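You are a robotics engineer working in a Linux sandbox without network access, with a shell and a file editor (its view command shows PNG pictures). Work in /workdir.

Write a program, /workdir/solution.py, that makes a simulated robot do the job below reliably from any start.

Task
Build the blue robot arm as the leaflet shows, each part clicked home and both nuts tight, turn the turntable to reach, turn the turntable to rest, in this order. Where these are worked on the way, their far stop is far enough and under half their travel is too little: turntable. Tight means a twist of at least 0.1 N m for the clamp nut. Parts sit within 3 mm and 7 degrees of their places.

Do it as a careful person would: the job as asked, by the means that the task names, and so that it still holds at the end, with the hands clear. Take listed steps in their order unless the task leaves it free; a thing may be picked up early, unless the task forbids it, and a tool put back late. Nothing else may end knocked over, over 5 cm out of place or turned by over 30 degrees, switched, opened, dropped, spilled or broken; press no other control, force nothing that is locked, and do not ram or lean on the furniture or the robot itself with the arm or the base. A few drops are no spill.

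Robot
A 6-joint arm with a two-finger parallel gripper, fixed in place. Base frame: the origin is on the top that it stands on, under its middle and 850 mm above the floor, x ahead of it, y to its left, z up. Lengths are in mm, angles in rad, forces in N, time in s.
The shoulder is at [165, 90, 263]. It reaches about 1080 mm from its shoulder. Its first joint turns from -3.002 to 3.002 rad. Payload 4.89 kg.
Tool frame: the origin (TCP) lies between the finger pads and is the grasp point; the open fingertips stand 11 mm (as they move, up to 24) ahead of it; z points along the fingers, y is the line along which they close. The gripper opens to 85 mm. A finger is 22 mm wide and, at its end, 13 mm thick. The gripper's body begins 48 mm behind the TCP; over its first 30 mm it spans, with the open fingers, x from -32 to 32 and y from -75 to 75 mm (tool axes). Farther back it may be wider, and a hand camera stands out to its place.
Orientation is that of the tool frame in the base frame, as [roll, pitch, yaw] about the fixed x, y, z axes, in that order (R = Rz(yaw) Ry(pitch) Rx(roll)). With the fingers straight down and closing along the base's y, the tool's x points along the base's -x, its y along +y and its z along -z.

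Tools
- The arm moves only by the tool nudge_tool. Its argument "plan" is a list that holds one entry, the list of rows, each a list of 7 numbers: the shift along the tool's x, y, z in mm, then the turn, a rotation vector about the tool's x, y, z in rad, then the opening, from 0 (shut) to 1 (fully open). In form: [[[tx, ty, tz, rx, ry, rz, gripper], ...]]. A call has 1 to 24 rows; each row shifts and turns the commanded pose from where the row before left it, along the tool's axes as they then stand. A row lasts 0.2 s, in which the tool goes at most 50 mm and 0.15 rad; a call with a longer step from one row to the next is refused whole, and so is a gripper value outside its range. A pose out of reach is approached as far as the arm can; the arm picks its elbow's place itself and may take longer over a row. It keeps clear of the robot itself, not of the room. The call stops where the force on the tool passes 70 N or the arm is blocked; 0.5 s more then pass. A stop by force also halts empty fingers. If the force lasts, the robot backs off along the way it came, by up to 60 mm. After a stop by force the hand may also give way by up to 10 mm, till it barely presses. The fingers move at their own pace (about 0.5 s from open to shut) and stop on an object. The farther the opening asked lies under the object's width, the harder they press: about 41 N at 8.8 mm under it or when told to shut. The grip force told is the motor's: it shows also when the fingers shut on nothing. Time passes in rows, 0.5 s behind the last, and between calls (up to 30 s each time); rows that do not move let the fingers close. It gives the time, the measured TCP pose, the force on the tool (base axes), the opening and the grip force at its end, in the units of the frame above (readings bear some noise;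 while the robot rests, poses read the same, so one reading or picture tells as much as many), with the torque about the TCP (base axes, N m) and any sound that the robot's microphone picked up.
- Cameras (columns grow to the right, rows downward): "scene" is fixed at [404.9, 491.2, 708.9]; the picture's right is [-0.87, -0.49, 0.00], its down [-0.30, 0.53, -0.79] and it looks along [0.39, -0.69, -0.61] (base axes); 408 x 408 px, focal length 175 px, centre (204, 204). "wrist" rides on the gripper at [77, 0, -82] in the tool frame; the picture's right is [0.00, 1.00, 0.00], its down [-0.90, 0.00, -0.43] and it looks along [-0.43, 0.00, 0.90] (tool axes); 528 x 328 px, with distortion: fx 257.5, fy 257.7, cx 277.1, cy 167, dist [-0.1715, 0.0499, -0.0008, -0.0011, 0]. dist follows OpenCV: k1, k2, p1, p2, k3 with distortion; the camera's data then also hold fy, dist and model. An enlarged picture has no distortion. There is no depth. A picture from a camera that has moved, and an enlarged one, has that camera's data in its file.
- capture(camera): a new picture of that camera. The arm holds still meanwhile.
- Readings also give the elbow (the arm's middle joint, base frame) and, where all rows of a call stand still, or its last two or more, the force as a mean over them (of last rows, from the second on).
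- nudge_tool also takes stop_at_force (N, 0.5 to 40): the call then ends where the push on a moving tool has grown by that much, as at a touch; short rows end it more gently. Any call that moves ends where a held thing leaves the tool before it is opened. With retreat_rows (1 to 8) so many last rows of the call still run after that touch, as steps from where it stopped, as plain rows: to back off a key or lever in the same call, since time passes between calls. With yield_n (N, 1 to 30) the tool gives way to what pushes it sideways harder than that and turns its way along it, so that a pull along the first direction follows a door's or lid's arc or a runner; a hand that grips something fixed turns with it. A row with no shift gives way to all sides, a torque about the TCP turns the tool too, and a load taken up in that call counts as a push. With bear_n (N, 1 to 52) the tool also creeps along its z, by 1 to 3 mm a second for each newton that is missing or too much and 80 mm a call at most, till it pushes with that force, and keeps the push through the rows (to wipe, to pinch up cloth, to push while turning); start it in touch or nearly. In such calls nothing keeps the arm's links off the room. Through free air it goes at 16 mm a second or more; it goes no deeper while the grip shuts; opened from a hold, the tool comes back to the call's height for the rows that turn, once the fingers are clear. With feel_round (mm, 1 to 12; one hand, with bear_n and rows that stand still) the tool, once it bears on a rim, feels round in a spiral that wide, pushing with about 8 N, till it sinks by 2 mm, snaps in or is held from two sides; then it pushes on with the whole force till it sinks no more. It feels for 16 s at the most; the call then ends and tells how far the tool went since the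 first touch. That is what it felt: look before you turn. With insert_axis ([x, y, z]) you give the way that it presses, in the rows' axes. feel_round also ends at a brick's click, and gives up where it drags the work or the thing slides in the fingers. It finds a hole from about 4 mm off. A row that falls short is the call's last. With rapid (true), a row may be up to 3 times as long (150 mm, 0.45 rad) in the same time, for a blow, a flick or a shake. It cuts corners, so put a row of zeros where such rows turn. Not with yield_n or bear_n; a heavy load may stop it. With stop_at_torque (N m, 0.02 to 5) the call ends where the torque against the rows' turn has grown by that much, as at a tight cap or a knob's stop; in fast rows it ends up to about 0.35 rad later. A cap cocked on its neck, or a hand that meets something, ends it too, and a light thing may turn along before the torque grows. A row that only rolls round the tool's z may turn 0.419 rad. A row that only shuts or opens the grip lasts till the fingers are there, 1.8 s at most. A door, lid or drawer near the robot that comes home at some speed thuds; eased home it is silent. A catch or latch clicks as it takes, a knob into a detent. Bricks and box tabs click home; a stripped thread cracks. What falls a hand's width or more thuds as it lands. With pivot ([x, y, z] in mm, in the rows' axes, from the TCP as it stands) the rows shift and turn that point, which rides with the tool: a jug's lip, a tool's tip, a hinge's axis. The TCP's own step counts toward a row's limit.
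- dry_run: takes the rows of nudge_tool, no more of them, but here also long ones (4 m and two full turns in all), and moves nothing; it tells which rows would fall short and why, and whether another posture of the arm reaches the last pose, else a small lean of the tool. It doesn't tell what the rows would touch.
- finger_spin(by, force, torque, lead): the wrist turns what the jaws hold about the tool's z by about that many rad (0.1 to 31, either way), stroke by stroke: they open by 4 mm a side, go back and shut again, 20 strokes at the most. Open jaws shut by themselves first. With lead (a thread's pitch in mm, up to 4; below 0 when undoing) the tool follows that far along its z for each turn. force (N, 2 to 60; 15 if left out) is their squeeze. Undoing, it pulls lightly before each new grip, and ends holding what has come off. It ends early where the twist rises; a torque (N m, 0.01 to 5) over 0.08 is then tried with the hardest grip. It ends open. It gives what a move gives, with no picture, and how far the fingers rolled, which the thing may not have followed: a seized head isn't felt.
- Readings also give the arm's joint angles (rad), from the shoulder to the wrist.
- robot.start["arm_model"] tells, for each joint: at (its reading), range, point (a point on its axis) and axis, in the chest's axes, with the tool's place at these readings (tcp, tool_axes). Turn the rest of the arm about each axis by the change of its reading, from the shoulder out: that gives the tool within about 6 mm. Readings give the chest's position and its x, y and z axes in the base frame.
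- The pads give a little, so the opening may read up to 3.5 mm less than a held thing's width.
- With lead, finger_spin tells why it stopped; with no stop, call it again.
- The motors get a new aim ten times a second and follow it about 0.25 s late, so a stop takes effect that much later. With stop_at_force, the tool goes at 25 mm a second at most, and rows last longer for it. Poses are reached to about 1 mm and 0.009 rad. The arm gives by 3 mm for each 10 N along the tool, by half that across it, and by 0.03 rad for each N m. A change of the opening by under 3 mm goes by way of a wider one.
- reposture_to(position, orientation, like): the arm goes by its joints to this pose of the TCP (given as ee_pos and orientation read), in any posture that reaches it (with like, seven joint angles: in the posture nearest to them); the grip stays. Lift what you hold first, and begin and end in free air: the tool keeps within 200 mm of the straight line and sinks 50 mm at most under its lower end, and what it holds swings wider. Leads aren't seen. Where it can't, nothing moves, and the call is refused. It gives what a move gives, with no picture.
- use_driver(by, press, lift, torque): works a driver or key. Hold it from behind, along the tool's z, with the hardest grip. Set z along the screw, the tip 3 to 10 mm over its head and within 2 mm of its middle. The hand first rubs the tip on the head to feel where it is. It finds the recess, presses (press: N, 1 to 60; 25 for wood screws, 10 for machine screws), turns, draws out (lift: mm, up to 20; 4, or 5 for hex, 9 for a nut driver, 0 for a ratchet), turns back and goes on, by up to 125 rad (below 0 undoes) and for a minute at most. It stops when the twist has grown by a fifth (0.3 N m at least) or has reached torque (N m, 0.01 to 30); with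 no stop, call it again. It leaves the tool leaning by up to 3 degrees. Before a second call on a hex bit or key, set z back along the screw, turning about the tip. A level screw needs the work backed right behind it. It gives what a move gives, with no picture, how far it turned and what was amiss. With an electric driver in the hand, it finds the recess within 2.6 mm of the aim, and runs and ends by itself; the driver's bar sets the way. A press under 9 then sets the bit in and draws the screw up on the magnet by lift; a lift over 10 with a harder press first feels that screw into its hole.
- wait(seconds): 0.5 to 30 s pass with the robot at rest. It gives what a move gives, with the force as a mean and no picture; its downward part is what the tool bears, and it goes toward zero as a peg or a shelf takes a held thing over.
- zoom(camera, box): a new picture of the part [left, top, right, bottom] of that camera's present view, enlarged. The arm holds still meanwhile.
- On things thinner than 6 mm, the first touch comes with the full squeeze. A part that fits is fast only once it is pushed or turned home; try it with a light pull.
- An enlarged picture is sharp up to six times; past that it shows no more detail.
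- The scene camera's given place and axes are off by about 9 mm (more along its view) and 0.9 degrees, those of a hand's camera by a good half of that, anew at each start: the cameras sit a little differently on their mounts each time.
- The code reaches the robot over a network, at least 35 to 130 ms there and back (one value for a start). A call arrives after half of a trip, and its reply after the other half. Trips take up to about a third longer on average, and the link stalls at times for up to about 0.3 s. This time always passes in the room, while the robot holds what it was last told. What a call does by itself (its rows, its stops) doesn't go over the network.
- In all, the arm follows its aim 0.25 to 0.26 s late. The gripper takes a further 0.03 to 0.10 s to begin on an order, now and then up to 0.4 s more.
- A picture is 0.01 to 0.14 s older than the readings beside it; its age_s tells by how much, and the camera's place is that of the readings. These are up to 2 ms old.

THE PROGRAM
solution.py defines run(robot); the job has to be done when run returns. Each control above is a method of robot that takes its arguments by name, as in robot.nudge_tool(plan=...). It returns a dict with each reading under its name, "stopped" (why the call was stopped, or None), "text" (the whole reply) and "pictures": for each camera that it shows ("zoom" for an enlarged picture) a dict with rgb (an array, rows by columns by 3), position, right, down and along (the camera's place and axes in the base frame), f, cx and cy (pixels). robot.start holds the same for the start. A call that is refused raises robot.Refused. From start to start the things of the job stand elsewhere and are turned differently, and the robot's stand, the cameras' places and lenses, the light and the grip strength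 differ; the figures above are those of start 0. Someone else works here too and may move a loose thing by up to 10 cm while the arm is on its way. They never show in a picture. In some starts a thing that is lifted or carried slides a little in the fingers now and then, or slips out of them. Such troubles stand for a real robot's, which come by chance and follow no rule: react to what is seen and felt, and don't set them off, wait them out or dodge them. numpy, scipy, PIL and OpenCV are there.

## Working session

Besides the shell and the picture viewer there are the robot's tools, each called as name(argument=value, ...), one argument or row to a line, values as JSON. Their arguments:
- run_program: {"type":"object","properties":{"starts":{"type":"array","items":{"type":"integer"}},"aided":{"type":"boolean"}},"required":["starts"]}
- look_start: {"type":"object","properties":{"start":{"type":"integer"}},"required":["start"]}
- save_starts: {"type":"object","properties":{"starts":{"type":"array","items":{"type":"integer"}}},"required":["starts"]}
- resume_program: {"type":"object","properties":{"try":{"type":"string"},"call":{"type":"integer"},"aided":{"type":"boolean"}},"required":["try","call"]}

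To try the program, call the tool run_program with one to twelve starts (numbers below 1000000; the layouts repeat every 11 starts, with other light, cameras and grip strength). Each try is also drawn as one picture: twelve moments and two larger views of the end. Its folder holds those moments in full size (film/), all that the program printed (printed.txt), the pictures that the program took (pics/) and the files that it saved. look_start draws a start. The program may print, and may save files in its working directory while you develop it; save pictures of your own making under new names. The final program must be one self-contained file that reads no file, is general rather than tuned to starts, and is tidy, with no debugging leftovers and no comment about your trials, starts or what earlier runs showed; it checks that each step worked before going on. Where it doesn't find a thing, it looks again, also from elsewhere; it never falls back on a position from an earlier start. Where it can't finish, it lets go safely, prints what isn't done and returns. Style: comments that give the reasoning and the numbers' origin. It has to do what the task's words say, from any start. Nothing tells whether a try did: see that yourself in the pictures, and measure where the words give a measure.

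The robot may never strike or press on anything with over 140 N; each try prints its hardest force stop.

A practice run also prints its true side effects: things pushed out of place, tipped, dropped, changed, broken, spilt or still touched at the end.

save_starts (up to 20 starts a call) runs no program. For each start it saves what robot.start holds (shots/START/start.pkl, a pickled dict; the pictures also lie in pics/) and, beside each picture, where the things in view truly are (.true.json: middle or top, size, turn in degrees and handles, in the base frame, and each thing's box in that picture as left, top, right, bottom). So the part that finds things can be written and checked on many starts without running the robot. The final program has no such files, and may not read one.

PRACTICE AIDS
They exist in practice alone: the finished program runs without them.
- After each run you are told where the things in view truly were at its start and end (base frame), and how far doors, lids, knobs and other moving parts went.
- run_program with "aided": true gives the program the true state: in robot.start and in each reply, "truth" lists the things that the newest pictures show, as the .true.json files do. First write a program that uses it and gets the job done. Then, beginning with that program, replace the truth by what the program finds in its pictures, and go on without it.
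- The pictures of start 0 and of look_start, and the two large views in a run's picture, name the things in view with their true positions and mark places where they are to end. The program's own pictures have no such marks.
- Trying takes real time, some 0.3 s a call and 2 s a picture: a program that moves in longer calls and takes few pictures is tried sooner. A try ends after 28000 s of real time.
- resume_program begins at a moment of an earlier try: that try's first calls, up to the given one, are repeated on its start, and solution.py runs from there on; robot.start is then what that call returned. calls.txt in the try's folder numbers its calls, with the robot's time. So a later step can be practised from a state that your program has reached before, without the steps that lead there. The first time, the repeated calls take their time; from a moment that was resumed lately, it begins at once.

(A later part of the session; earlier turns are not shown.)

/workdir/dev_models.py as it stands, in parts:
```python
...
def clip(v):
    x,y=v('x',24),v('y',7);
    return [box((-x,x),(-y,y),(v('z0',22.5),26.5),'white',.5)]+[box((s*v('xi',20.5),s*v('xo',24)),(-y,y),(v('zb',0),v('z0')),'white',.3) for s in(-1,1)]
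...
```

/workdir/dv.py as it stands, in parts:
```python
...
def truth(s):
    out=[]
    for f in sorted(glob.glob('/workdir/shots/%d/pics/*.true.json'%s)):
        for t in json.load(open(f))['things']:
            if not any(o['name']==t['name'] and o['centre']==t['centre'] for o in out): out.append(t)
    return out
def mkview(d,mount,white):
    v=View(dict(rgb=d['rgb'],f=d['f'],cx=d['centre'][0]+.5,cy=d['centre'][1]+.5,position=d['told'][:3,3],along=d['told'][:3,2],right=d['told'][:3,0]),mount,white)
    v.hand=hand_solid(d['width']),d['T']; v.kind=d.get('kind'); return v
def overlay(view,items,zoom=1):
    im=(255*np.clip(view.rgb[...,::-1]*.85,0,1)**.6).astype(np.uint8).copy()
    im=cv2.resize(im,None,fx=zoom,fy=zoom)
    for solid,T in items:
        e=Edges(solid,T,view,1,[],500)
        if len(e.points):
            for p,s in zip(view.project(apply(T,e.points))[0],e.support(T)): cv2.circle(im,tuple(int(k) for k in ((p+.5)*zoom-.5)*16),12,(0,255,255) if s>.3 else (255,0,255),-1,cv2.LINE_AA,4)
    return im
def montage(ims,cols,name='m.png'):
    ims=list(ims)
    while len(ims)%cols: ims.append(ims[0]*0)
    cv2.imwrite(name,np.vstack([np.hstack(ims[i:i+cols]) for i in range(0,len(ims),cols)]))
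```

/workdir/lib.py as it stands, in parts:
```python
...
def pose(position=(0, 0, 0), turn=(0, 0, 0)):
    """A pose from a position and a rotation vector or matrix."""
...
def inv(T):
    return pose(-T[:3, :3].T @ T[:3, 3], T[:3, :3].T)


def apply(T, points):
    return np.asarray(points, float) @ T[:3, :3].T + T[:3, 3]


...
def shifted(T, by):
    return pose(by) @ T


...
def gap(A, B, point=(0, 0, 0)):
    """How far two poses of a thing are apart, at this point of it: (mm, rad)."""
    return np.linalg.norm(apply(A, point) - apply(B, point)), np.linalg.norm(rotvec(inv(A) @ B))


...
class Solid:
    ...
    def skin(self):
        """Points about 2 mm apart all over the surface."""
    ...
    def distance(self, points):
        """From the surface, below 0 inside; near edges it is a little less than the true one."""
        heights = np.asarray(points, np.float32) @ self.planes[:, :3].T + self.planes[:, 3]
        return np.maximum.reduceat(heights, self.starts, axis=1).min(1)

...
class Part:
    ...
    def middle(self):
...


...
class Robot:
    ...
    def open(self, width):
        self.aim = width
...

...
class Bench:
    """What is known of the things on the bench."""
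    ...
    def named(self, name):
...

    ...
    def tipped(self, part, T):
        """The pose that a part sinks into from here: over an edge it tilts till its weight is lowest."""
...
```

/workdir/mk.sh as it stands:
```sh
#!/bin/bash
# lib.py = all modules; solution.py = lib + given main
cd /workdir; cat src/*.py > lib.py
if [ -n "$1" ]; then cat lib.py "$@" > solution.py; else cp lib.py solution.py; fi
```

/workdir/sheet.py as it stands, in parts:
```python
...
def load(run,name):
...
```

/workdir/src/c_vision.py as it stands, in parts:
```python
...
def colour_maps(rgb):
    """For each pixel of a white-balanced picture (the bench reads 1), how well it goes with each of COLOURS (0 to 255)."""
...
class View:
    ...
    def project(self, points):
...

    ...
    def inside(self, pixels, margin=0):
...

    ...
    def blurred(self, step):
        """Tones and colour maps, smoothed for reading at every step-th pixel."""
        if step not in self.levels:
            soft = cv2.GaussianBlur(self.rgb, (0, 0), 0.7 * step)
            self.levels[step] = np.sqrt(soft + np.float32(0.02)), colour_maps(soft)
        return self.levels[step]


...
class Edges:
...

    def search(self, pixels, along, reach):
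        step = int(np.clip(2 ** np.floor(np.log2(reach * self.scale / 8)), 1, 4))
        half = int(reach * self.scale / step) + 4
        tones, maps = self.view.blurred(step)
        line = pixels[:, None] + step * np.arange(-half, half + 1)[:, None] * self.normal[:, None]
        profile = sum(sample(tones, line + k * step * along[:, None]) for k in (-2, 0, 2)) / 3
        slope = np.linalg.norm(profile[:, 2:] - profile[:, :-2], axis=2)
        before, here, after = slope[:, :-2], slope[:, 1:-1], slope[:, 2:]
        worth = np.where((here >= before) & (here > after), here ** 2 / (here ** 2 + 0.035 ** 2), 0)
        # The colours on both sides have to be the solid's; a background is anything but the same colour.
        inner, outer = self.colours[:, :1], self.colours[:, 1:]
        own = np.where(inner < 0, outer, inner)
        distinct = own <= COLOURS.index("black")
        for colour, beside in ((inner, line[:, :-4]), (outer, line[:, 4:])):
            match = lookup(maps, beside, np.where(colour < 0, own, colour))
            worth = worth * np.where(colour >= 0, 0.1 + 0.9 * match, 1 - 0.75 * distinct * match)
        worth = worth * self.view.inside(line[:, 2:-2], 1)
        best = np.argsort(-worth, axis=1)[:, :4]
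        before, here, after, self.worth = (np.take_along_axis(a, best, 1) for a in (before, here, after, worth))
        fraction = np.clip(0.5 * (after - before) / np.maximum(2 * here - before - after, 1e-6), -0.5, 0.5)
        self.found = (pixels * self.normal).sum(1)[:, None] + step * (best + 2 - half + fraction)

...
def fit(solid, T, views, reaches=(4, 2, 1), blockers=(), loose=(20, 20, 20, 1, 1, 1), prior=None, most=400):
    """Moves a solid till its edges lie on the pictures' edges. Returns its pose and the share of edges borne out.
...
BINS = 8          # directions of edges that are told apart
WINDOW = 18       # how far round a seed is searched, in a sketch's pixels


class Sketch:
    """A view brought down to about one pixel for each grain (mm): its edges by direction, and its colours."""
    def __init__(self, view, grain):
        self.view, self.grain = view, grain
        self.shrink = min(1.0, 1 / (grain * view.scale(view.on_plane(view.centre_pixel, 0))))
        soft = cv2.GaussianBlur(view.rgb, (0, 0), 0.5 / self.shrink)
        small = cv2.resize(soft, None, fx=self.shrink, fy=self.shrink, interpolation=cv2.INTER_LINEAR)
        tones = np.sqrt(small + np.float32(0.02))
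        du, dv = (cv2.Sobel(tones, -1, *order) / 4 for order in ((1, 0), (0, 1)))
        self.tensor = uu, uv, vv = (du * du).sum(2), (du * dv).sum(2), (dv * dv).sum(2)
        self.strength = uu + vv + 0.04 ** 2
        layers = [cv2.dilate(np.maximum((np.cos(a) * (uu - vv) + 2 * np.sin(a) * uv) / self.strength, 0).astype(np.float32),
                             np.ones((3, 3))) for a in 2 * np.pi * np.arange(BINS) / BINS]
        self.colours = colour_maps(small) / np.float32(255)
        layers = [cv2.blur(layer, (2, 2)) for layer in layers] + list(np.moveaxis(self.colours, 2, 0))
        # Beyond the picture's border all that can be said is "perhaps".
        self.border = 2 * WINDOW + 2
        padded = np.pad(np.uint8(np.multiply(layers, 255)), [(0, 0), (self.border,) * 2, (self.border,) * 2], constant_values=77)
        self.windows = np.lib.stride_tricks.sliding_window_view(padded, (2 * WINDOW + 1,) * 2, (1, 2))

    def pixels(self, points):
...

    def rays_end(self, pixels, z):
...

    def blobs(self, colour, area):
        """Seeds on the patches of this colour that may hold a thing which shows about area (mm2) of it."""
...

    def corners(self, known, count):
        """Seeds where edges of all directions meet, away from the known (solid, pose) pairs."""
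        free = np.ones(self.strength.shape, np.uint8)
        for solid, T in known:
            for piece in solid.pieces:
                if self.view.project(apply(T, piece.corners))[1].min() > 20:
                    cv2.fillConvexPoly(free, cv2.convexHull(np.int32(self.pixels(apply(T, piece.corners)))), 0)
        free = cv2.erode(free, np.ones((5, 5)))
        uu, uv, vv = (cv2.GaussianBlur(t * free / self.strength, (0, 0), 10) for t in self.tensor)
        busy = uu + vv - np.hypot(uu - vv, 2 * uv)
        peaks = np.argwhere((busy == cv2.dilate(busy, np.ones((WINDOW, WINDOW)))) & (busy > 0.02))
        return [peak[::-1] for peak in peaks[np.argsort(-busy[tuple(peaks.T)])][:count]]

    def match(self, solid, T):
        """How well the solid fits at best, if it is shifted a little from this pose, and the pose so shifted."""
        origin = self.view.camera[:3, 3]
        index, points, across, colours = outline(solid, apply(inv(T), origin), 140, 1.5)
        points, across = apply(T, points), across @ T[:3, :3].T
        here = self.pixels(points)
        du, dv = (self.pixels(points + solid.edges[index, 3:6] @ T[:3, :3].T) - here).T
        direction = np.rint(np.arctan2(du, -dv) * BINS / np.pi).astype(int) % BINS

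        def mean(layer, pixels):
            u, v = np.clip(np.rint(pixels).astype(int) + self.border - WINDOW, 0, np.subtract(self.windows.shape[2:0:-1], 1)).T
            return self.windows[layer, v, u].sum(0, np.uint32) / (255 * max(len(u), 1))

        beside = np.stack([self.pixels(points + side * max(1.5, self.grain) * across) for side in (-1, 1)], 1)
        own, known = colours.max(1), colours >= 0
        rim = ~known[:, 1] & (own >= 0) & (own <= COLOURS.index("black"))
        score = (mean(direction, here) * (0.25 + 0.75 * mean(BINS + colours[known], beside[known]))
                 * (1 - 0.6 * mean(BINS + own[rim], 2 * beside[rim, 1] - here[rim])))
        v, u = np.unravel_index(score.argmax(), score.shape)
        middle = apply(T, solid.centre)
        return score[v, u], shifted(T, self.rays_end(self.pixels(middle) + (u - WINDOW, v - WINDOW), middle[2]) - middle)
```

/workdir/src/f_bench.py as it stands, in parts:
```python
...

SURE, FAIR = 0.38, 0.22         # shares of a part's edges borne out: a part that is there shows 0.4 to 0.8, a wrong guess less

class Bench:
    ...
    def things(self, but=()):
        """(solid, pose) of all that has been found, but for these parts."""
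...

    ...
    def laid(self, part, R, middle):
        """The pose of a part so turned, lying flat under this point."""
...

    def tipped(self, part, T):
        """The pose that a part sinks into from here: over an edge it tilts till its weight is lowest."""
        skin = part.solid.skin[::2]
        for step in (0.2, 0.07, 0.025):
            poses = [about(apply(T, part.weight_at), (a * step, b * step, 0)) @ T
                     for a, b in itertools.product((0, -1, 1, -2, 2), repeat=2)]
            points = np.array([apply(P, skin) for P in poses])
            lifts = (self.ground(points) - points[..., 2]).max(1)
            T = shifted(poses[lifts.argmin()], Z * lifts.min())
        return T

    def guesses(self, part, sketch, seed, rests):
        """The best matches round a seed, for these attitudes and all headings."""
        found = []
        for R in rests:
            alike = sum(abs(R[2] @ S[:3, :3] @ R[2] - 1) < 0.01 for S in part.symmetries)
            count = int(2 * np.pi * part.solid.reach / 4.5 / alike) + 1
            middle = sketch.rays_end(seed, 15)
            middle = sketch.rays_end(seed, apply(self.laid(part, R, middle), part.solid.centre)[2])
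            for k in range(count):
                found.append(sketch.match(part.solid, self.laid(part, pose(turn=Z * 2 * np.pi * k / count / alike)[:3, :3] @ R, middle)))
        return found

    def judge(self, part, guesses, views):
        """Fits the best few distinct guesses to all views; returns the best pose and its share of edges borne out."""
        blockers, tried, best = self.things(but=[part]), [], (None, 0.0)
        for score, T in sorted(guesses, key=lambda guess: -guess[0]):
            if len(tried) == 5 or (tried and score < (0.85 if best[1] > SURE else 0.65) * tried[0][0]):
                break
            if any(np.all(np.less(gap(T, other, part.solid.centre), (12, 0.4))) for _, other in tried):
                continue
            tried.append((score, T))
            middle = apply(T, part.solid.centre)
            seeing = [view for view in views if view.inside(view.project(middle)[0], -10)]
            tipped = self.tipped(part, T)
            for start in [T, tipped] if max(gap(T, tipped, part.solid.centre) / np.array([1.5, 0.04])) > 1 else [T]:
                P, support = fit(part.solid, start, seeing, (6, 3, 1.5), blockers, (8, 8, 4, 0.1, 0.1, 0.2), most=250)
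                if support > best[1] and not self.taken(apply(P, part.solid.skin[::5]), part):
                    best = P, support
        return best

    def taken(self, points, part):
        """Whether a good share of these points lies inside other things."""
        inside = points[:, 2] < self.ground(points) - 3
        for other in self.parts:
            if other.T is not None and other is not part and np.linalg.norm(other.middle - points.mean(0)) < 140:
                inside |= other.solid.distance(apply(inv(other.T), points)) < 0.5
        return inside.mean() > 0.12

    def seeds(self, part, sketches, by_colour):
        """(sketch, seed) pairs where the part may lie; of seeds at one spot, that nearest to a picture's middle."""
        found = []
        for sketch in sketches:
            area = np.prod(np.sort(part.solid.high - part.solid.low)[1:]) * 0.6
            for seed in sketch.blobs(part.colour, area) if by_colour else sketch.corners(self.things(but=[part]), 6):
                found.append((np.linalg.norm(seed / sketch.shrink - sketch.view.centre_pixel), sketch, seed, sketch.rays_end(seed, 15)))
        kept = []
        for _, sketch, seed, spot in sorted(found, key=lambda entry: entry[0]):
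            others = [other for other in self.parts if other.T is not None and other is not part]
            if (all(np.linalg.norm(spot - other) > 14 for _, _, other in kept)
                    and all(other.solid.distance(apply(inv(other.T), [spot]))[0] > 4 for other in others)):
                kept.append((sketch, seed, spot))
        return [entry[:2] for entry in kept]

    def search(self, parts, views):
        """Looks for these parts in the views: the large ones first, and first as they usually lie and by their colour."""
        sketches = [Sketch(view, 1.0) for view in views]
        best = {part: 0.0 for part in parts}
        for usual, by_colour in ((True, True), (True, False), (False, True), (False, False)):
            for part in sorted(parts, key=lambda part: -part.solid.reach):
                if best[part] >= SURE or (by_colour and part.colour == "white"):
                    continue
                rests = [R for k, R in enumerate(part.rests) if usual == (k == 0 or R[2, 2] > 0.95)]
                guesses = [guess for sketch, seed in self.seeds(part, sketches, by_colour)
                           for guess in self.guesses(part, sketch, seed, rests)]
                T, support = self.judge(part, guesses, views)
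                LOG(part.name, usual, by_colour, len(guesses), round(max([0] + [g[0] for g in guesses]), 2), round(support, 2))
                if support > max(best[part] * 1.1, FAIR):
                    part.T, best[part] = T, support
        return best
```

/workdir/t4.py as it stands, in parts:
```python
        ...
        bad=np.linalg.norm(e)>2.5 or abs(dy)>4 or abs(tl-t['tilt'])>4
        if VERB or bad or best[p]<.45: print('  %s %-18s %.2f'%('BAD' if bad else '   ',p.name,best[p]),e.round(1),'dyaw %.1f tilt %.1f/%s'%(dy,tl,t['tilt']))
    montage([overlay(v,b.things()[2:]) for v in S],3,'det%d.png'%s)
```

```bash
cd /workdir; cat > t6.py <<'E'
exec(open('dv.py').read())
def LOG(*a): pass
cal=pickle.load(open('cal.pkl','rb'))
ims=[]
for s in range(11):
    E=pickle.load(open('runs/014_start%d/data.pkl'%s,'rb')); tr=truth(s)
    w,mount,B=cal[s]; V=[mkview(d,mount,w) for d in E][8:]
    b=Bench(); b.base=b.turntable=B; b.board={1:pose((506,-498,0),-Z*np.pi/4),3:pose((506,-498,0),-Z*np.pi/4),7:pose((610,5,0))}.get(s,pose((710,5,0)))
    p=b.named(sys.argv[1]); t=[t for t in tr if t['name']==p.name][0]
    T=pose(t['centre'],Z*np.radians(t['yaw']))@pose(-p.solid.centre)
    if t['tilt']>1: T=b.tipped(p,T)
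    V=[v for v in V if v.inside(v.project(np.array(t['centre']))[0],10)]
    P,sup=fit(p.solid,T,V,(4,2,1))
    print(s,t['centre'],t['tilt'],['%.2f'%Sketch(v,1.).match(p.solid,T)[0] for v in V],'%.2f'%sup,apply(P,p.solid.centre)-t['centre'])
    for v in V[:2]:
        u=v.project(np.array(t['centre']))[0].astype(int)*3
        o=np.pad(overlay(v,[(p.solid,P)],3),[(130,130),(130,130),(0,0)]); ims.append(o[u[1]:u[1]+260,u[0]:u[0]+260])
montage(ims,6)
E
python3 t6.py "servo clip"
```

```text
0 [467.0, -48.0, 17.0] 10 ['0.88', '0.64', '0.92'] 0.67 [ 0.07 -0.81  1.13]
1 [268.0, -263.0, 13.0] 0 ['0.96', '0.90'] 0.74 [ 0.68 -0.62 -0.18]
2 [666.0, 127.0, 13.0] 0 ['0.93', '0.91'] 0.67 [ 1.74  0.01 -0.89]
3 [494.0, -472.0, 21.0] 0 ['0.98', '0.95'] 0.77 [-0.3  -0.61  1.01]
4 [568.0, -16.0, 21.0] 0 ['0.97', '0.95'] 0.76 [ 0.32 -0.46  0.26]
5 [447.0, 41.0, 13.0] 0 ['0.93', '0.90', '0.93'] 0.72 [-0.57  1.31  0.49]
6 [410.0, -50.0, 13.0] 0 ['0.96', '0.60'] 0.73 [-0.28 -0.73 -0.77]
7 [555.0, -46.0, 21.0] 0 ['0.95', '0.96'] 0.82 [ 0.34 -0.13  0.02]
8 [876.0, -69.0, 17.0] 10 ['0.62', '0.66', '0.58'] 0.68 [ 3.07 -0.52  0.02]
9 [758.0, -104.0, 13.0] 0 ['0.93', '0.95'] 0.72 [ 0.17  0.1  -0.1 ]
10 [723.0, 127.0, 13.0] 0 ['0.93', '0.78', '0.89'] 0.69 [-1.05  0.63  0.53]
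```

View /workdir/m.png

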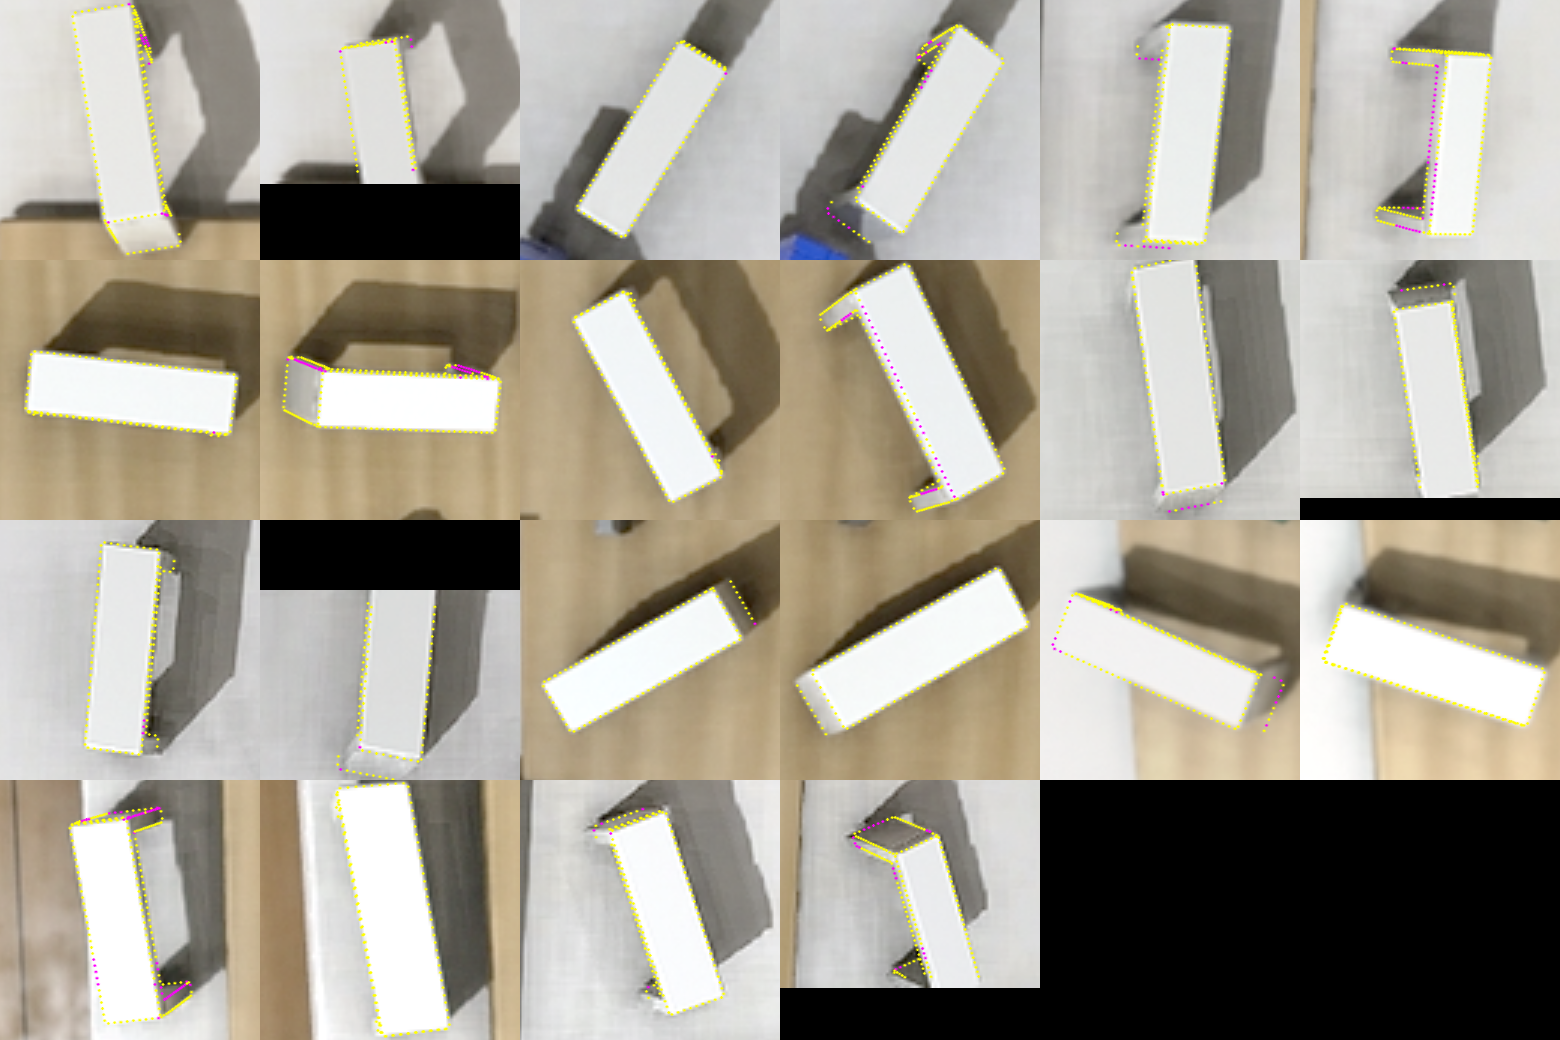

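```bash
cd /workdir; python3 - <<'E'
p='src/c_vision.py'; s=open(p).read()
s=s.replace('''                if self.view.project(apply(T, piece.corners))[1].min() > 20:''','''                if piece.colour != "wood" and self.view.project(apply(T, piece.corners))[1].min() > 20:''')
s=s.replace('''self.levels[step] = np.sqrt(soft + np.float32(0.02)), colour_maps(soft)''','''self.levels[step] = soft, colour_maps(soft)''')
s=s.replace('''        slope = np.linalg.norm(profile[:, 2:] - profile[:, :-2], axis=2)
        before, here, after = slope[:, :-2], slope[:, 1:-1], slope[:, 2:]
        worth = np.where((here >= before) & (here > after), here ** 2 / (here ** 2 + 0.035 ** 2), 0)
''','''        change = np.square(profile[:, 2:] - profile[:, :-2])
        slope = np.sqrt(change.sum(2))
        before, here, after = slope[:, :-2], slope[:, 1:-1], slope[:, 2:]
        contrast = (change[:, 1:-1] / (4 * profile[:, 2:-2] + 0.08)).sum(2)       # grain grows with the root of the light
        worth = np.where((here >= before) & (here > after), contrast / (contrast + 0.035 ** 2), 0)
''')
open(p,'w').write(s)
E
./mk.sh; sed -i 's/        if VERB or bad or best/        ERR.append((s,b.parts.index(p),bad,best[p],*e,dy,tl-t["tilt"]))\n        if VERB or bad or best/; s/best\[p\]<.45/best[p]<.4/; s/^VERB=.*/VERB=len(sys.argv)==2; ERR=[]/' t4.py
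cat >> t4.py <<'E'
ERR=np.array(ERR,float); pickle.dump(ERR,open('err%s.pkl'%sys.argv[1],'wb'))
E
export OMP_NUM_THREADS=1 OPENBLAS_NUM_THREADS=1; (python3 t4.py 0 1 2 3 4 > o1.txt &  python3 t4.py 5 6 7 8 9 10 > o2.txt; wait); cat o1.txt o2.txt
cat > errs.py <<'E'
import pickle,numpy as np
np.set_printoptions(suppress=True,precision=2,linewidth=200)
E=np.vstack([pickle.load(open('err%d.pkl'%k,'rb')) for k in(0,5)]); E=E[np.linalg.norm(E[:,4:7],axis=1)<5]
for k in range(14):
    q=E[E[:,1]==k]; print(k,len(q),'sup %.2f %.2f'%(q[:,3].min(),q[:,3].mean()),q[:,4:].mean(0),q[:,4:].std(0))
E
python3 errs.py
```

```text
START 0 85 s
  BAD battery pack       0.36 [-0.6 -0.6 -1.3] dyaw -0.0 tilt 178.9/0
  BAD clamp bar          0.78 [-0.8 -0.2 -0.4] dyaw 0.1 tilt 5.8/0
  BAD servo clip         0.29 [-0.6  4.4 -4.5] dyaw -4.3 tilt 163.5/10
START 1 28 s
  BAD battery pack       0.49 [-0.2 -0.5 -0.3] dyaw 0.0 tilt 178.4/0
  BAD left clamp nut     0.58 [162.6 -82.7  -0.4] dyaw 0.0 tilt 3.3/0
  BAD forearm            0.47 [-0.2 -0.7 -1. ] dyaw -0.3 tilt 5.5/13
START 2 26 s
  BAD battery pack       0.47 [ 0.9 -0.7 -1.2] dyaw 0.5 tilt 177.4/0
  BAD control board      0.47 [ 0.5  1.8 -2.8] dyaw 179.4 tilt 177.1/0
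  BAD left clamp nut     0.52 [ 0.1 -0.1 -0.8] dyaw 0.0 tilt 7.5/0
      right clamp nut    0.39 [ 1.4  0.1 -0.2] dyaw 0.0 tilt 1.9/0
  BAD forearm            0.44 [ 0.4 -0.6  0.2] dyaw -0.4 tilt 6.5/0
START 3 22 s
  BAD battery pack       0.49 [ 0.3 -0.1 -0.2] dyaw 0.0 tilt 178.3/0
START 4 21 s
START 5 40 s
  BAD battery pack       0.51 [-0.3 -0.2 -0.7] dyaw 180.0 tilt 178.3/0
  BAD servo clip         0.70 [-0.6  1.   0.4] dyaw -0.4 tilt 7.0/0
  BAD green claw finger  0.49 [-0.4  1.   0.6] dyaw -0.7 tilt 4.7/0
START 6 38 s
  BAD battery pack       0.43 [-1.1 -0.6 -0.9] dyaw -0.2 tilt 163.3/15
  BAD servo clip         0.31 [399.2 147.9   8.1] dyaw 3.4 tilt 1.6/0
  BAD forearm            0.47 [-0.5 -1.5 -0.5] dyaw -0.3 tilt 9.9/0
  BAD blue claw finger   0.61 [-1.2 -2.2  0.3] dyaw 0.7 tilt 0.7/0
START 7 27 s
  BAD control board      0.46 [-1.2 -1.5  2.2] dyaw 0.4 tilt 1.7/0
  BAD right clamp nut    0.53 [-490.7   61.4  -10.4] dyaw 0.0 tilt 0.7/0
START 8 38 s
  BAD right clamp nut    0.32 [0.7 2.3 1.4] dyaw 0.0 tilt 26.3/0
  BAD servo clip         0.35 [2.3 1.4 0.4] dyaw -0.6 tilt 6.8/10
START 9 24 s
  BAD servo clip         0.40 [-467.8  -45.2    3.1] dyaw 37.5 tilt 7.8/0
START 10 27 s
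  BAD clamp bar          0.69 [-0.5 -1.3  0.6] dyaw 0.0 tilt 6.5/0
      right clamp nut    0.30 [-0.1 -1.   0.2] dyaw 0.0 tilt 93.7/90
  BAD servo clip         0.44 [-4.  -1.   0.1] dyaw -0.9 tilt 7.9/0
  BAD green claw finger  0.60 [266.8  13.3  -5. ] dyaw -131.6 tilt 1.2/23
  BAD blue claw finger   0.63 [-0.3  0.5 -0.7] dyaw 0.1 tilt 18.3/23
0 11 sup 0.36 0.47 [-0.08 -0.25 -0.94 16.55 94.85] [ 0.58  0.41  0.55 51.69 86.31]
1 11 sup 0.43 0.51 [-0.26  0.   -0.26 16.38 17.04] [ 0.47  0.78  1.28 51.54 50.63]
2 11 sup 0.44 0.52 [-0.33 -0.04 -0.43  0.05  0.67] [0.62 0.59 0.58 0.27 0.82]
3 11 sup 0.61 0.70 [-0.18 -0.23 -0.44  0.17  2.34] [0.76 0.55 0.47 0.2  2.08]
4 10 sup 0.45 0.54 [-0.37 -0.32 -0.35  0.    3.07] [0.44 0.33 0.44 0.   1.63]
5 10 sup 0.30 0.45 [-0.04 -0.05 -0.34  0.    4.81] [0.64 0.84 0.91 0.   7.22]
6 11 sup 0.53 0.60 [-0.24 -0.3  -0.65 -0.35  0.  ] [0.45 0.56 0.46 0.35 0.33]
7 11 sup 0.46 0.53 [-0.17 -0.17 -0.96 -0.14  0.59] [0.53 0.54 0.55 0.25 0.63]
8 8 sup 0.35 0.65 [-0.12 -0.11  0.14 -0.13  2.44] [1.69 0.78 0.63 0.51 3.44]
9 11 sup 0.41 0.48 [-0.22 -0.39 -0.9   0.09  1.09] [0.34 0.59 0.63 0.38 4.13]
10 11 sup 0.53 0.57 [-0.29 -0.22  0.1   0.09  0.65] [0.48 0.45 0.44 0.24 0.22]
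11 11 sup 0.43 0.53 [-0.28 -0.05 -0.34  0.    0.99] [0.45 0.44 0.43 0.36 0.44]
12 10 sup 0.42 0.49 [-0.17 -0.33 -0.17 -0.42  2.05] [0.98 0.78 0.62 0.36 1.78]
13 11 sup 0.46 0.55 [-0.17 -0.59 -0.48  0.42  0.69] [0.95 0.95 0.43 0.23 1.76]
```

```bash
cd /workdir; python3 - <<'E'
p='src/c_vision.py'; s=open(p).read()
a=s.index("    def corners(self, known, count):"); b=s.index("    def match(self, solid, T):")
s=s[:a]+'''    def corners(self, known):
        """A grid of seeds over the places where edges of several directions meet, away from the known (solid, pose) pairs."""
        free = np.ones(self.strength.shape, np.uint8)
        for solid, T in known:
            for piece in solid.pieces:
                if piece.colour != "wood" and self.view.project(apply(T, piece.corners))[1].min() > 20:
                    cv2.fillConvexPoly(free, cv2.convexHull(np.int32(self.pixels(apply(T, piece.corners)))), 0)
        free = cv2.erode(free, np.ones((5, 5)))
        uu, uv, vv = (cv2.GaussianBlur(t * free / self.strength, (0, 0), 10) for t in self.tensor)
        busy = cv2.dilate(uu + vv - np.hypot(uu - vv, 2 * uv), np.ones((WINDOW, WINDOW)))
        pitch = 2 * WINDOW - 6
        return list(np.argwhere(busy[WINDOW::pitch, WINDOW::pitch] > 0.035)[:, ::-1] * pitch + WINDOW)

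'''+s[b:]
open(p,'w').write(s)
p='src/f_bench.py'; s=open(p).read()
s=s.replace("for step in (0.2, 0.07, 0.025):","for step in (0.15, 0.06, 0.02, 0.006):")
a=s.index("    def judge("); b=s.index("    def taken(")
s=s[:a]+'''    def measure(self, part, T, views, reaches):
        """Fits a loose part from this pose on; returns its pose and the share of its edges borne out.

        Height and tilt show badly from above, so they are taken from how it must lie, unless the pictures clearly
        tell otherwise (it may lean on another part).
        """
        blockers = self.things(but=[part])
        views = [view for view in views if view.inside(view.project(apply(T, part.solid.centre))[0], -10)]
        free, free_support = fit(part.solid, T, views, reaches, blockers, (8, 8, 4, 0.1, 0.1, 0.2), most=250)
        if free_support < 0.7 * FAIR:
            return free, free_support
        T, support = fit(part.solid, self.tipped(part, free), views, (2, 1.5), blockers, (3, 3, 0.03, 0.002, 0.002, 0.1), most=250)
        return (T, support) if support > 0.8 * free_support else (free, 0.8 * free_support)

    def judge(self, part, guesses, views):
        """Fits the best few distinct guesses to all views; returns the best pose and its share of edges borne out."""
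        tried, best = [], (None, 0.0)
        for score, T in sorted(guesses, key=lambda guess: -guess[0]):
            if len(tried) == 6 or (tried and score < (0.85 if best[1] > SURE else 0.65) * tried[0][0]):
                break
            if any(np.all(np.less(gap(T, other, part.solid.centre), (12, 0.4))) for _, other in tried):
                continue
            tried.append((score, T))
            tipped = self.tipped(part, T)
            for start in [T, tipped] if max(gap(T, tipped, part.solid.centre) / np.array([1.5, 0.04])) > 1 else [T]:
                P, support = self.measure(part, start, views, (6, 3, 1.5))
                support *= 1 if P[2, 2] > -0.7 else 0.8        # few parts lie upside down, and many look alike so
                if support > best[1] and not self.taken(apply(P, part.solid.skin[::5]), part):
                    best = P, support
        return best

'''+s[b:]
s=s.replace("sketch.corners(self.things(but=[part]), 6)","sketch.corners(self.things(but=[part]))")
open(p,'w').write(s)
E
sed -i 's/        e=p.middle-t\[.centre.\]; /        if len([q for q in tr if q["name"]==nm])==1 and nm in("clamp nut","claw finger") and np.linalg.norm(p.middle-t["centre"])>30: print("  no truth",p.name,p.middle,best[p]); continue\n&/' t4.py
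cat > all4.sh <<'E'
./mk.sh; export OMP_NUM_THREADS=1 OPENBLAS_NUM_THREADS=1; (python3 t4.py 0 1 2 3 4 > o1.txt &  python3 t4.py 5 6 7 8 9 10 > o2.txt; wait); cat o1.txt o2.txt; python3 errs.py
E
bash all4.sh
```

```text
Still running in the background as job /tmp/bash_jobs.1000/986a7bcebc68 (pid 2700).
```

```bash
cd /workdir; top -bn1 | head -12; cat o1.txt o2.txt; cat /tmp/bash_jobs.1000/986a7bcebc68/stderr
```

```text
top - 11:51:37 up  1:43,  0 users,  load average: 2.23, 2.04, 1.46
Tasks: 79 total, 3 running, 76 sleep, 0 d-sleep, 0 stopped, 0 zombie
%Cpu(s): 91.1 us,  2.2 sy,  0.0 ni,  0.0 id,  0.0 wa,  0.0 hi,  0.0 si,  6.7 st 
MiB Mem :   3987.3 total,   2846.3 free,    967.1 used,    392.9 buff/cache     
MiB Swap:      0.0 total,      0.0 free,      0.0 used.   3020.2 avail Mem 

  PID USER      PR  NI    VIRT    RES    SHR S  %CPU  %MEM     TIME+ COMMAND
 2710 agent     20   0  733464 361844  53164 R  91.6   8.9   9:57.02 python3.13
 2711 agent     20   0  734112 362876  53164 R  81.9   8.9   9:56.94 python3.13
  439 root      20   0   44720  31848   5692 S   4.8   0.8   0:24.80 python3.13
    1 root      10 -10   67860  13656   9996 S   0.0   0.3   0:23.87 process_a+
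    2 root      20   0       0      0      0 S   0.0   0.0   0:00.00 kthreadd
```

```bash
cd /workdir; kill -- -$(cat /tmp/bash_jobs.1000/986a7bcebc68/pid); export OMP_NUM_THREADS=1 OPENBLAS_NUM_THREADS=1; (timeout 100 python3 -u t4.py 0 | tail -n +15 > o1.txt & timeout 100 python3 -u t4.py 5 | tail -n +15 > o2.txt; wait); cat o1.txt o2.txt
```

```text
    2.5 forearm True True 368 0.77 0.43
    6.8 upper arm True True 783 0.89 0.57
    9.5 claw plate True True 520 0.82 0.54
    11.6 clamp bar True True 403 0.87 0.71
    14.3 shoulder servo True True 520 0.52 0.46
    15.2 green claw finger True True 150 0.73 0.47
    17.3 blue claw finger True True 450 0.88 0.4
    22.3 control board True True 1222 0.67 0.42
    22.8 elbow servo True True 45 0.75 0.49
    25.4 battery pack True True 360 0.61 0.36
    26.9 claw servo True True 392 0.81 0.47
    27.2 left clamp nut True True 6 0.94 0.59
    27.5 right clamp nut True True 4 0.74 0.49
    3.9 forearm True True 736 0.64 0.41
    7.3 upper arm True True 609 0.7 0.61
    9.8 claw plate True True 455 0.85 0.6
    11.5 clamp bar True True 372 0.95 0.66
    15.0 shoulder servo True True 780 0.52 0.57
    15.7 green claw finger True True 100 0.85 0.51
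    17.2 blue claw finger True True 350 0.81 0.54
    23.2 control board True True 1410 0.66 0.53
    23.7 elbow servo True True 45 0.84 0.59
    26.2 battery pack True True 450 0.79 0.47
    27.4 claw servo True True 280 0.81 0.57
    28.0 left clamp nut True True 4 0.8 0.5
    28.2 right clamp nut True True 2 0.8 0.47
    88.7 servo clip True False 19740 0.93 0.66
START 5 89 s
      battery pack       0.47 [-0.6 -0.4 -0.1] dyaw -0.0 tilt 0.2/0
      control board      0.53 [-0.5 -0.1 -0.1] dyaw -0.0 tilt 0.2/0
      shoulder servo     0.57 [ 0.1 -0.3 -0. ] dyaw 0.2 tilt 11.3/11
      clamp bar          0.66 [-1.2 -0.2 -0. ] dyaw 0.4 tilt 0.4/0
      left clamp nut     0.50 [-0.7  0.1 -0.6] dyaw 0.0 tilt 0.0/0
      right clamp nut    0.47 [-0.4 -0.1 -0.6] dyaw 0.0 tilt 0.1/0
      upper arm          0.61 [-0.6 -0.2 -0.3] dyaw -0.9 tilt 87.0/87
      elbow servo        0.59 [-0.4  0.6 -0.5] dyaw -0.2 tilt 0.2/0
      servo clip         0.66 [-0.5 -0.3  0.1] dyaw -0.1 tilt 0.2/0
      forearm            0.41 [-0.7 -0.1 -0.4] dyaw 0.0 tilt 0.1/0
      claw plate         0.60 [-0.6  0.4  0.1] dyaw 0.3 tilt 0.2/0
      claw servo         0.57 [-0.5  0.  -0.3] dyaw 0.2 tilt 0.1/0
      green claw finger  0.51 [-0.6  1.2 -0. ] dyaw -0.5 tilt 0.1/0
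      blue claw finger   0.54 [-1.7 -0.4 -0. ] dyaw 0.6 tilt 0.1/0
```

```bash
cd /workdir; python3 - <<'E'
p='src/c_vision.py'; s=open(p).read()
a=s.index("    def corners(self, known):"); b=s.index("    def match(self, solid, T):")
s=s[:a]+s[b:]
s=s.replace('''        self.tensor = uu, uv, vv = (du * du).sum(2), (du * dv).sum(2), (dv * dv).sum(2)
        self.strength = uu + vv + 0.04 ** 2
        layers = [cv2.dilate(np.maximum((np.cos(a) * (uu - vv) + 2 * np.sin(a) * uv) / self.strength, 0).astype(np.float32),
''','''        uu, uv, vv = (du * du).sum(2), (du * dv).sum(2), (dv * dv).sum(2)
        strength = uu + vv + 0.04 ** 2
        layers = [cv2.dilate(np.maximum((np.cos(a) * (uu - vv) + 2 * np.sin(a) * uv) / strength, 0).astype(np.float32),
''')
s=s.replace('''        self.border = 2 * WINDOW + 2
        padded = np.pad(np.uint8(np.multiply(layers, 255)), [(0, 0), (self.border,) * 2, (self.border,) * 2], constant_values=77)
        self.windows = np.lib.stride_tricks.sliding_window_view(padded, (2 * WINDOW + 1,) * 2, (1, 2))
''','''        self.layers = np.pad(np.uint8(np.multiply(layers, 255)), [(0, 0), (BORDER,) * 2, (BORDER,) * 2], constant_values=77)
        self.middle = np.array(small.shape[1::-1]) // 2
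''')
s=s.replace('''WINDOW = 18       # how far round a seed is searched, in a sketch's pixels
''','''WINDOW = 18       # how far round a seed is searched, in a sketch's pixels
BORDER = 90       # room round a sketch for a window and the longest part
''')
s=s.replace('''    def match(self, solid, T):
        """How well the solid fits at best, if it is shifted a little from this pose, and the pose so shifted."""
''','''    def match(self, solid, T, anywhere=False):
        """How well the solid fits at best, if it is shifted a little (or anywhere) from this pose, and the pose so shifted."""
        half, stride = (self.middle, 2) if anywhere else (np.array([WINDOW, WINDOW]), 1)
        windows = np.lib.stride_tricks.sliding_window_view(self.layers, 2 * half[::-1] + 1, (1, 2))[..., ::stride, ::stride]
''')
s=s.replace('''            u, v = np.clip(np.rint(pixels).astype(int) + self.border - WINDOW, 0, np.subtract(self.windows.shape[2:0:-1], 1)).T
            return self.windows[layer, v, u].sum(0, np.uint32) / (255 * max(len(u), 1))''','''            u, v = np.clip(np.rint(pixels).astype(int) + BORDER - half, 0, np.subtract(windows.shape[2:0:-1], 1)).T
            return windows[layer, v, u].sum(0, np.uint16) / (255 * max(len(u), 1))''')
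s=s.replace("apply(inv(T), origin), 140, 1.5)","apply(inv(T), origin), 80 if anywhere else 120, 1.5)")
s=s.replace("self.pixels(middle) + (u - WINDOW, v - WINDOW), middle[2])","self.pixels(middle) + (stride * u, stride * v) - half, middle[2])")
open(p,'w').write(s)
p='src/f_bench.py'; s=open(p).read()
a=s.index("    def guesses("); b=s.index("    def measure(")
s=s[:a]+'''    def guesses(self, part, sketch, seed, rests):
        """The best matches round a seed (with None, anywhere in the sketch), for these attitudes and all headings."""
        def laid_at(pixel, R):
            spot = sketch.rays_end(pixel, 15)
            return self.laid(part, R, sketch.rays_end(pixel, apply(self.laid(part, R, spot), part.solid.centre)[2]))

        found = []
        for rest in rests:
            alike = sum(abs(rest[2] @ S[:3, :3] @ rest[2] - 1) < 0.01 for S in part.symmetries)
            count = int(2 * np.pi * part.solid.reach / 5 / alike) + 1
            for k in range(count):
                R = pose(turn=Z * 2 * np.pi * k / count / alike)[:3, :3] @ rest
                pixel = seed
                if seed is None:
                    score, T = sketch.match(part.solid, laid_at(sketch.middle, R), anywhere=True)
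                    pixel = sketch.pixels(apply(T, part.solid.centre))
                found.append(sketch.match(part.solid, laid_at(pixel, R)))
        return found

'''+s[b:]
a=s.index("    def seeds("); b=s.index("    def search(")
s=s[:a]+'''    def seeds(self, part, sketches):
        """(sketch, seed) pairs on patches of the part's colour; of seeds at one spot, that nearest to a picture's middle."""
        area = np.prod(np.sort(part.solid.high - part.solid.low)[1:]) * 0.6
        found = [(sketch, seed) for sketch in sketches for seed in sketch.blobs(part.colour, area)]
        others = [other for other in self.parts if other.T is not None and other is not part]
        kept, spots = [], []
        for sketch, seed in sorted(found, key=lambda entry: np.linalg.norm(entry[1] - entry[0].middle)):
            spot = sketch.rays_end(seed, 15)
            if (all(np.linalg.norm(spot - other) > 14 for other in spots)
                    and all(other.solid.distance(apply(inv(other.T), [spot]))[0] > 4 for other in others)):
                kept.append((sketch, seed))
                spots.append(spot)
        return kept

'''+s[b:]
s=s.replace('''                guesses = [guess for sketch, seed in self.seeds(part, sketches, by_colour)
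                           for guess in self.guesses(part, sketch, seed, rests)]
''','''                seeds = self.seeds(part, sketches) if by_colour else [(sketch, None) for sketch in sketches]
                guesses = [guess for sketch, seed in seeds for guess in self.guesses(part, sketch, seed, rests)]
''').replace("SURE, FAIR = 0.38","SURE, FAIR = 0.35")
open(p,'w').write(s)
E
sed -i 's/python3 t4/python3 -u t4/g' all4.sh; timeout 560 bash all4.sh
```

```text
START 0 35 s
      battery pack       0.36 [-0.7 -0.5 -0.1] dyaw 0.0 tilt 0.3/0
START 1 30 s
  no truth left clamp nut [ 644.72 -616.56   14.41] 0.5784841063555376
  BAD forearm            0.47 [-0.3 -0.7 -1. ] dyaw -0.3 tilt 6.3/13
      green claw finger  0.37 [ 0.8 -1.  -0. ] dyaw 0.0 tilt 0.1/0
START 2 40 s
  BAD control board      0.34 [ 0.6  2.2 -3.9] dyaw 179.4 tilt 178.2/0
  BAD left clamp nut     0.50 [-0.1  0.5 -1.1] dyaw 0.0 tilt 13.8/0
START 3 22 s
START 4 24 s
START 5 44 s
  BAD battery pack       0.49 [-0.5 -0.3 -0.1] dyaw 180.0 tilt 0.6/0
START 6 30 s
      battery pack       0.39 [-1.1 -0.6 -0.3] dyaw -0.3 tilt 15.0/15
START 7 55 s
      battery pack       0.40 [-0.2  0.1 -0.2] dyaw 0.8 tilt 15.4/15
  no truth right clamp nut [307.58  64.97   6.41] 0.47566361426456244
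      forearm            0.34 [-0.2 -0.  -0.7] dyaw 0.4 tilt 0.2/0
START 8 36 s
      right clamp nut    0.30 [-0.5  0.4 -0.6] dyaw 0.0 tilt 0.1/0
START 9 31 s
START 10 38 s
      battery pack       0.39 [-0.6 -0.6 -0.1] dyaw -0.2 tilt 0.1/0
      right clamp nut    0.29 [-0.2 -1.   0.3] dyaw 0.0 tilt 90.0/90
  no truth green claw finger [1071.19  117.8     6.02] 0.5916724230193525
0 11 sup 0.36 0.43 [-0.3  -0.35 -0.14 16.45  0.04] [ 0.46  0.35  0.09 51.71  0.44]
1 11 sup 0.34 0.50 [-0.15  0.06 -0.46 16.21 16.32] [ 0.4   0.74  1.1  51.59 51.19]
2 11 sup 0.42 0.50 [-0.31 -0.32  0.11  0.05  0.46] [0.6  0.63 0.13 0.35 0.78]
3 11 sup 0.57 0.68 [-0.24 -0.35 -0.03  0.15  0.17] [0.68 0.45 0.11 0.2  0.17]
4 10 sup 0.43 0.53 [-0.44 -0.1  -0.64  0.    1.51] [0.34 0.35 0.17 0.   4.1 ]
5 10 sup 0.29 0.44 [-0.16 -0.17 -0.5   0.    0.11] [0.59 0.38 0.27 0.   0.06]
6 11 sup 0.44 0.57 [-0.31 -0.26 -0.48 -0.29 -0.03] [0.44 0.58 0.32 0.46 0.42]
7 11 sup 0.45 0.52 [-0.22 -0.25 -0.54 -0.09  0.25] [0.53 0.52 0.09 0.29 0.29]
8 11 sup 0.64 0.71 [-0.05 -0.45  0.06  0.02  0.17] [0.38 0.3  0.05 0.38 0.11]
9 11 sup 0.34 0.45 [-0.2  -0.32 -0.52  0.08 -0.36] [0.37 0.49 0.28 0.38 2.11]
10 11 sup 0.52 0.57 [-0.29 -0.19  0.03  0.06  0.18] [0.44 0.44 0.03 0.34 0.11]
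11 11 sup 0.42 0.52 [-0.26 -0.13 -0.28 -0.    0.13] [0.45 0.44 0.01 0.38 0.08]
12 10 sup 0.37 0.47 [-0.28 -0.35 -0.04 -0.23  0.19] [0.89 0.83 0.19 0.38 0.29]
13 11 sup 0.40 0.54 [-0.19 -0.69 -0.07  0.44  0.14] [0.92 0.91 0.16 0.26 0.69]
```

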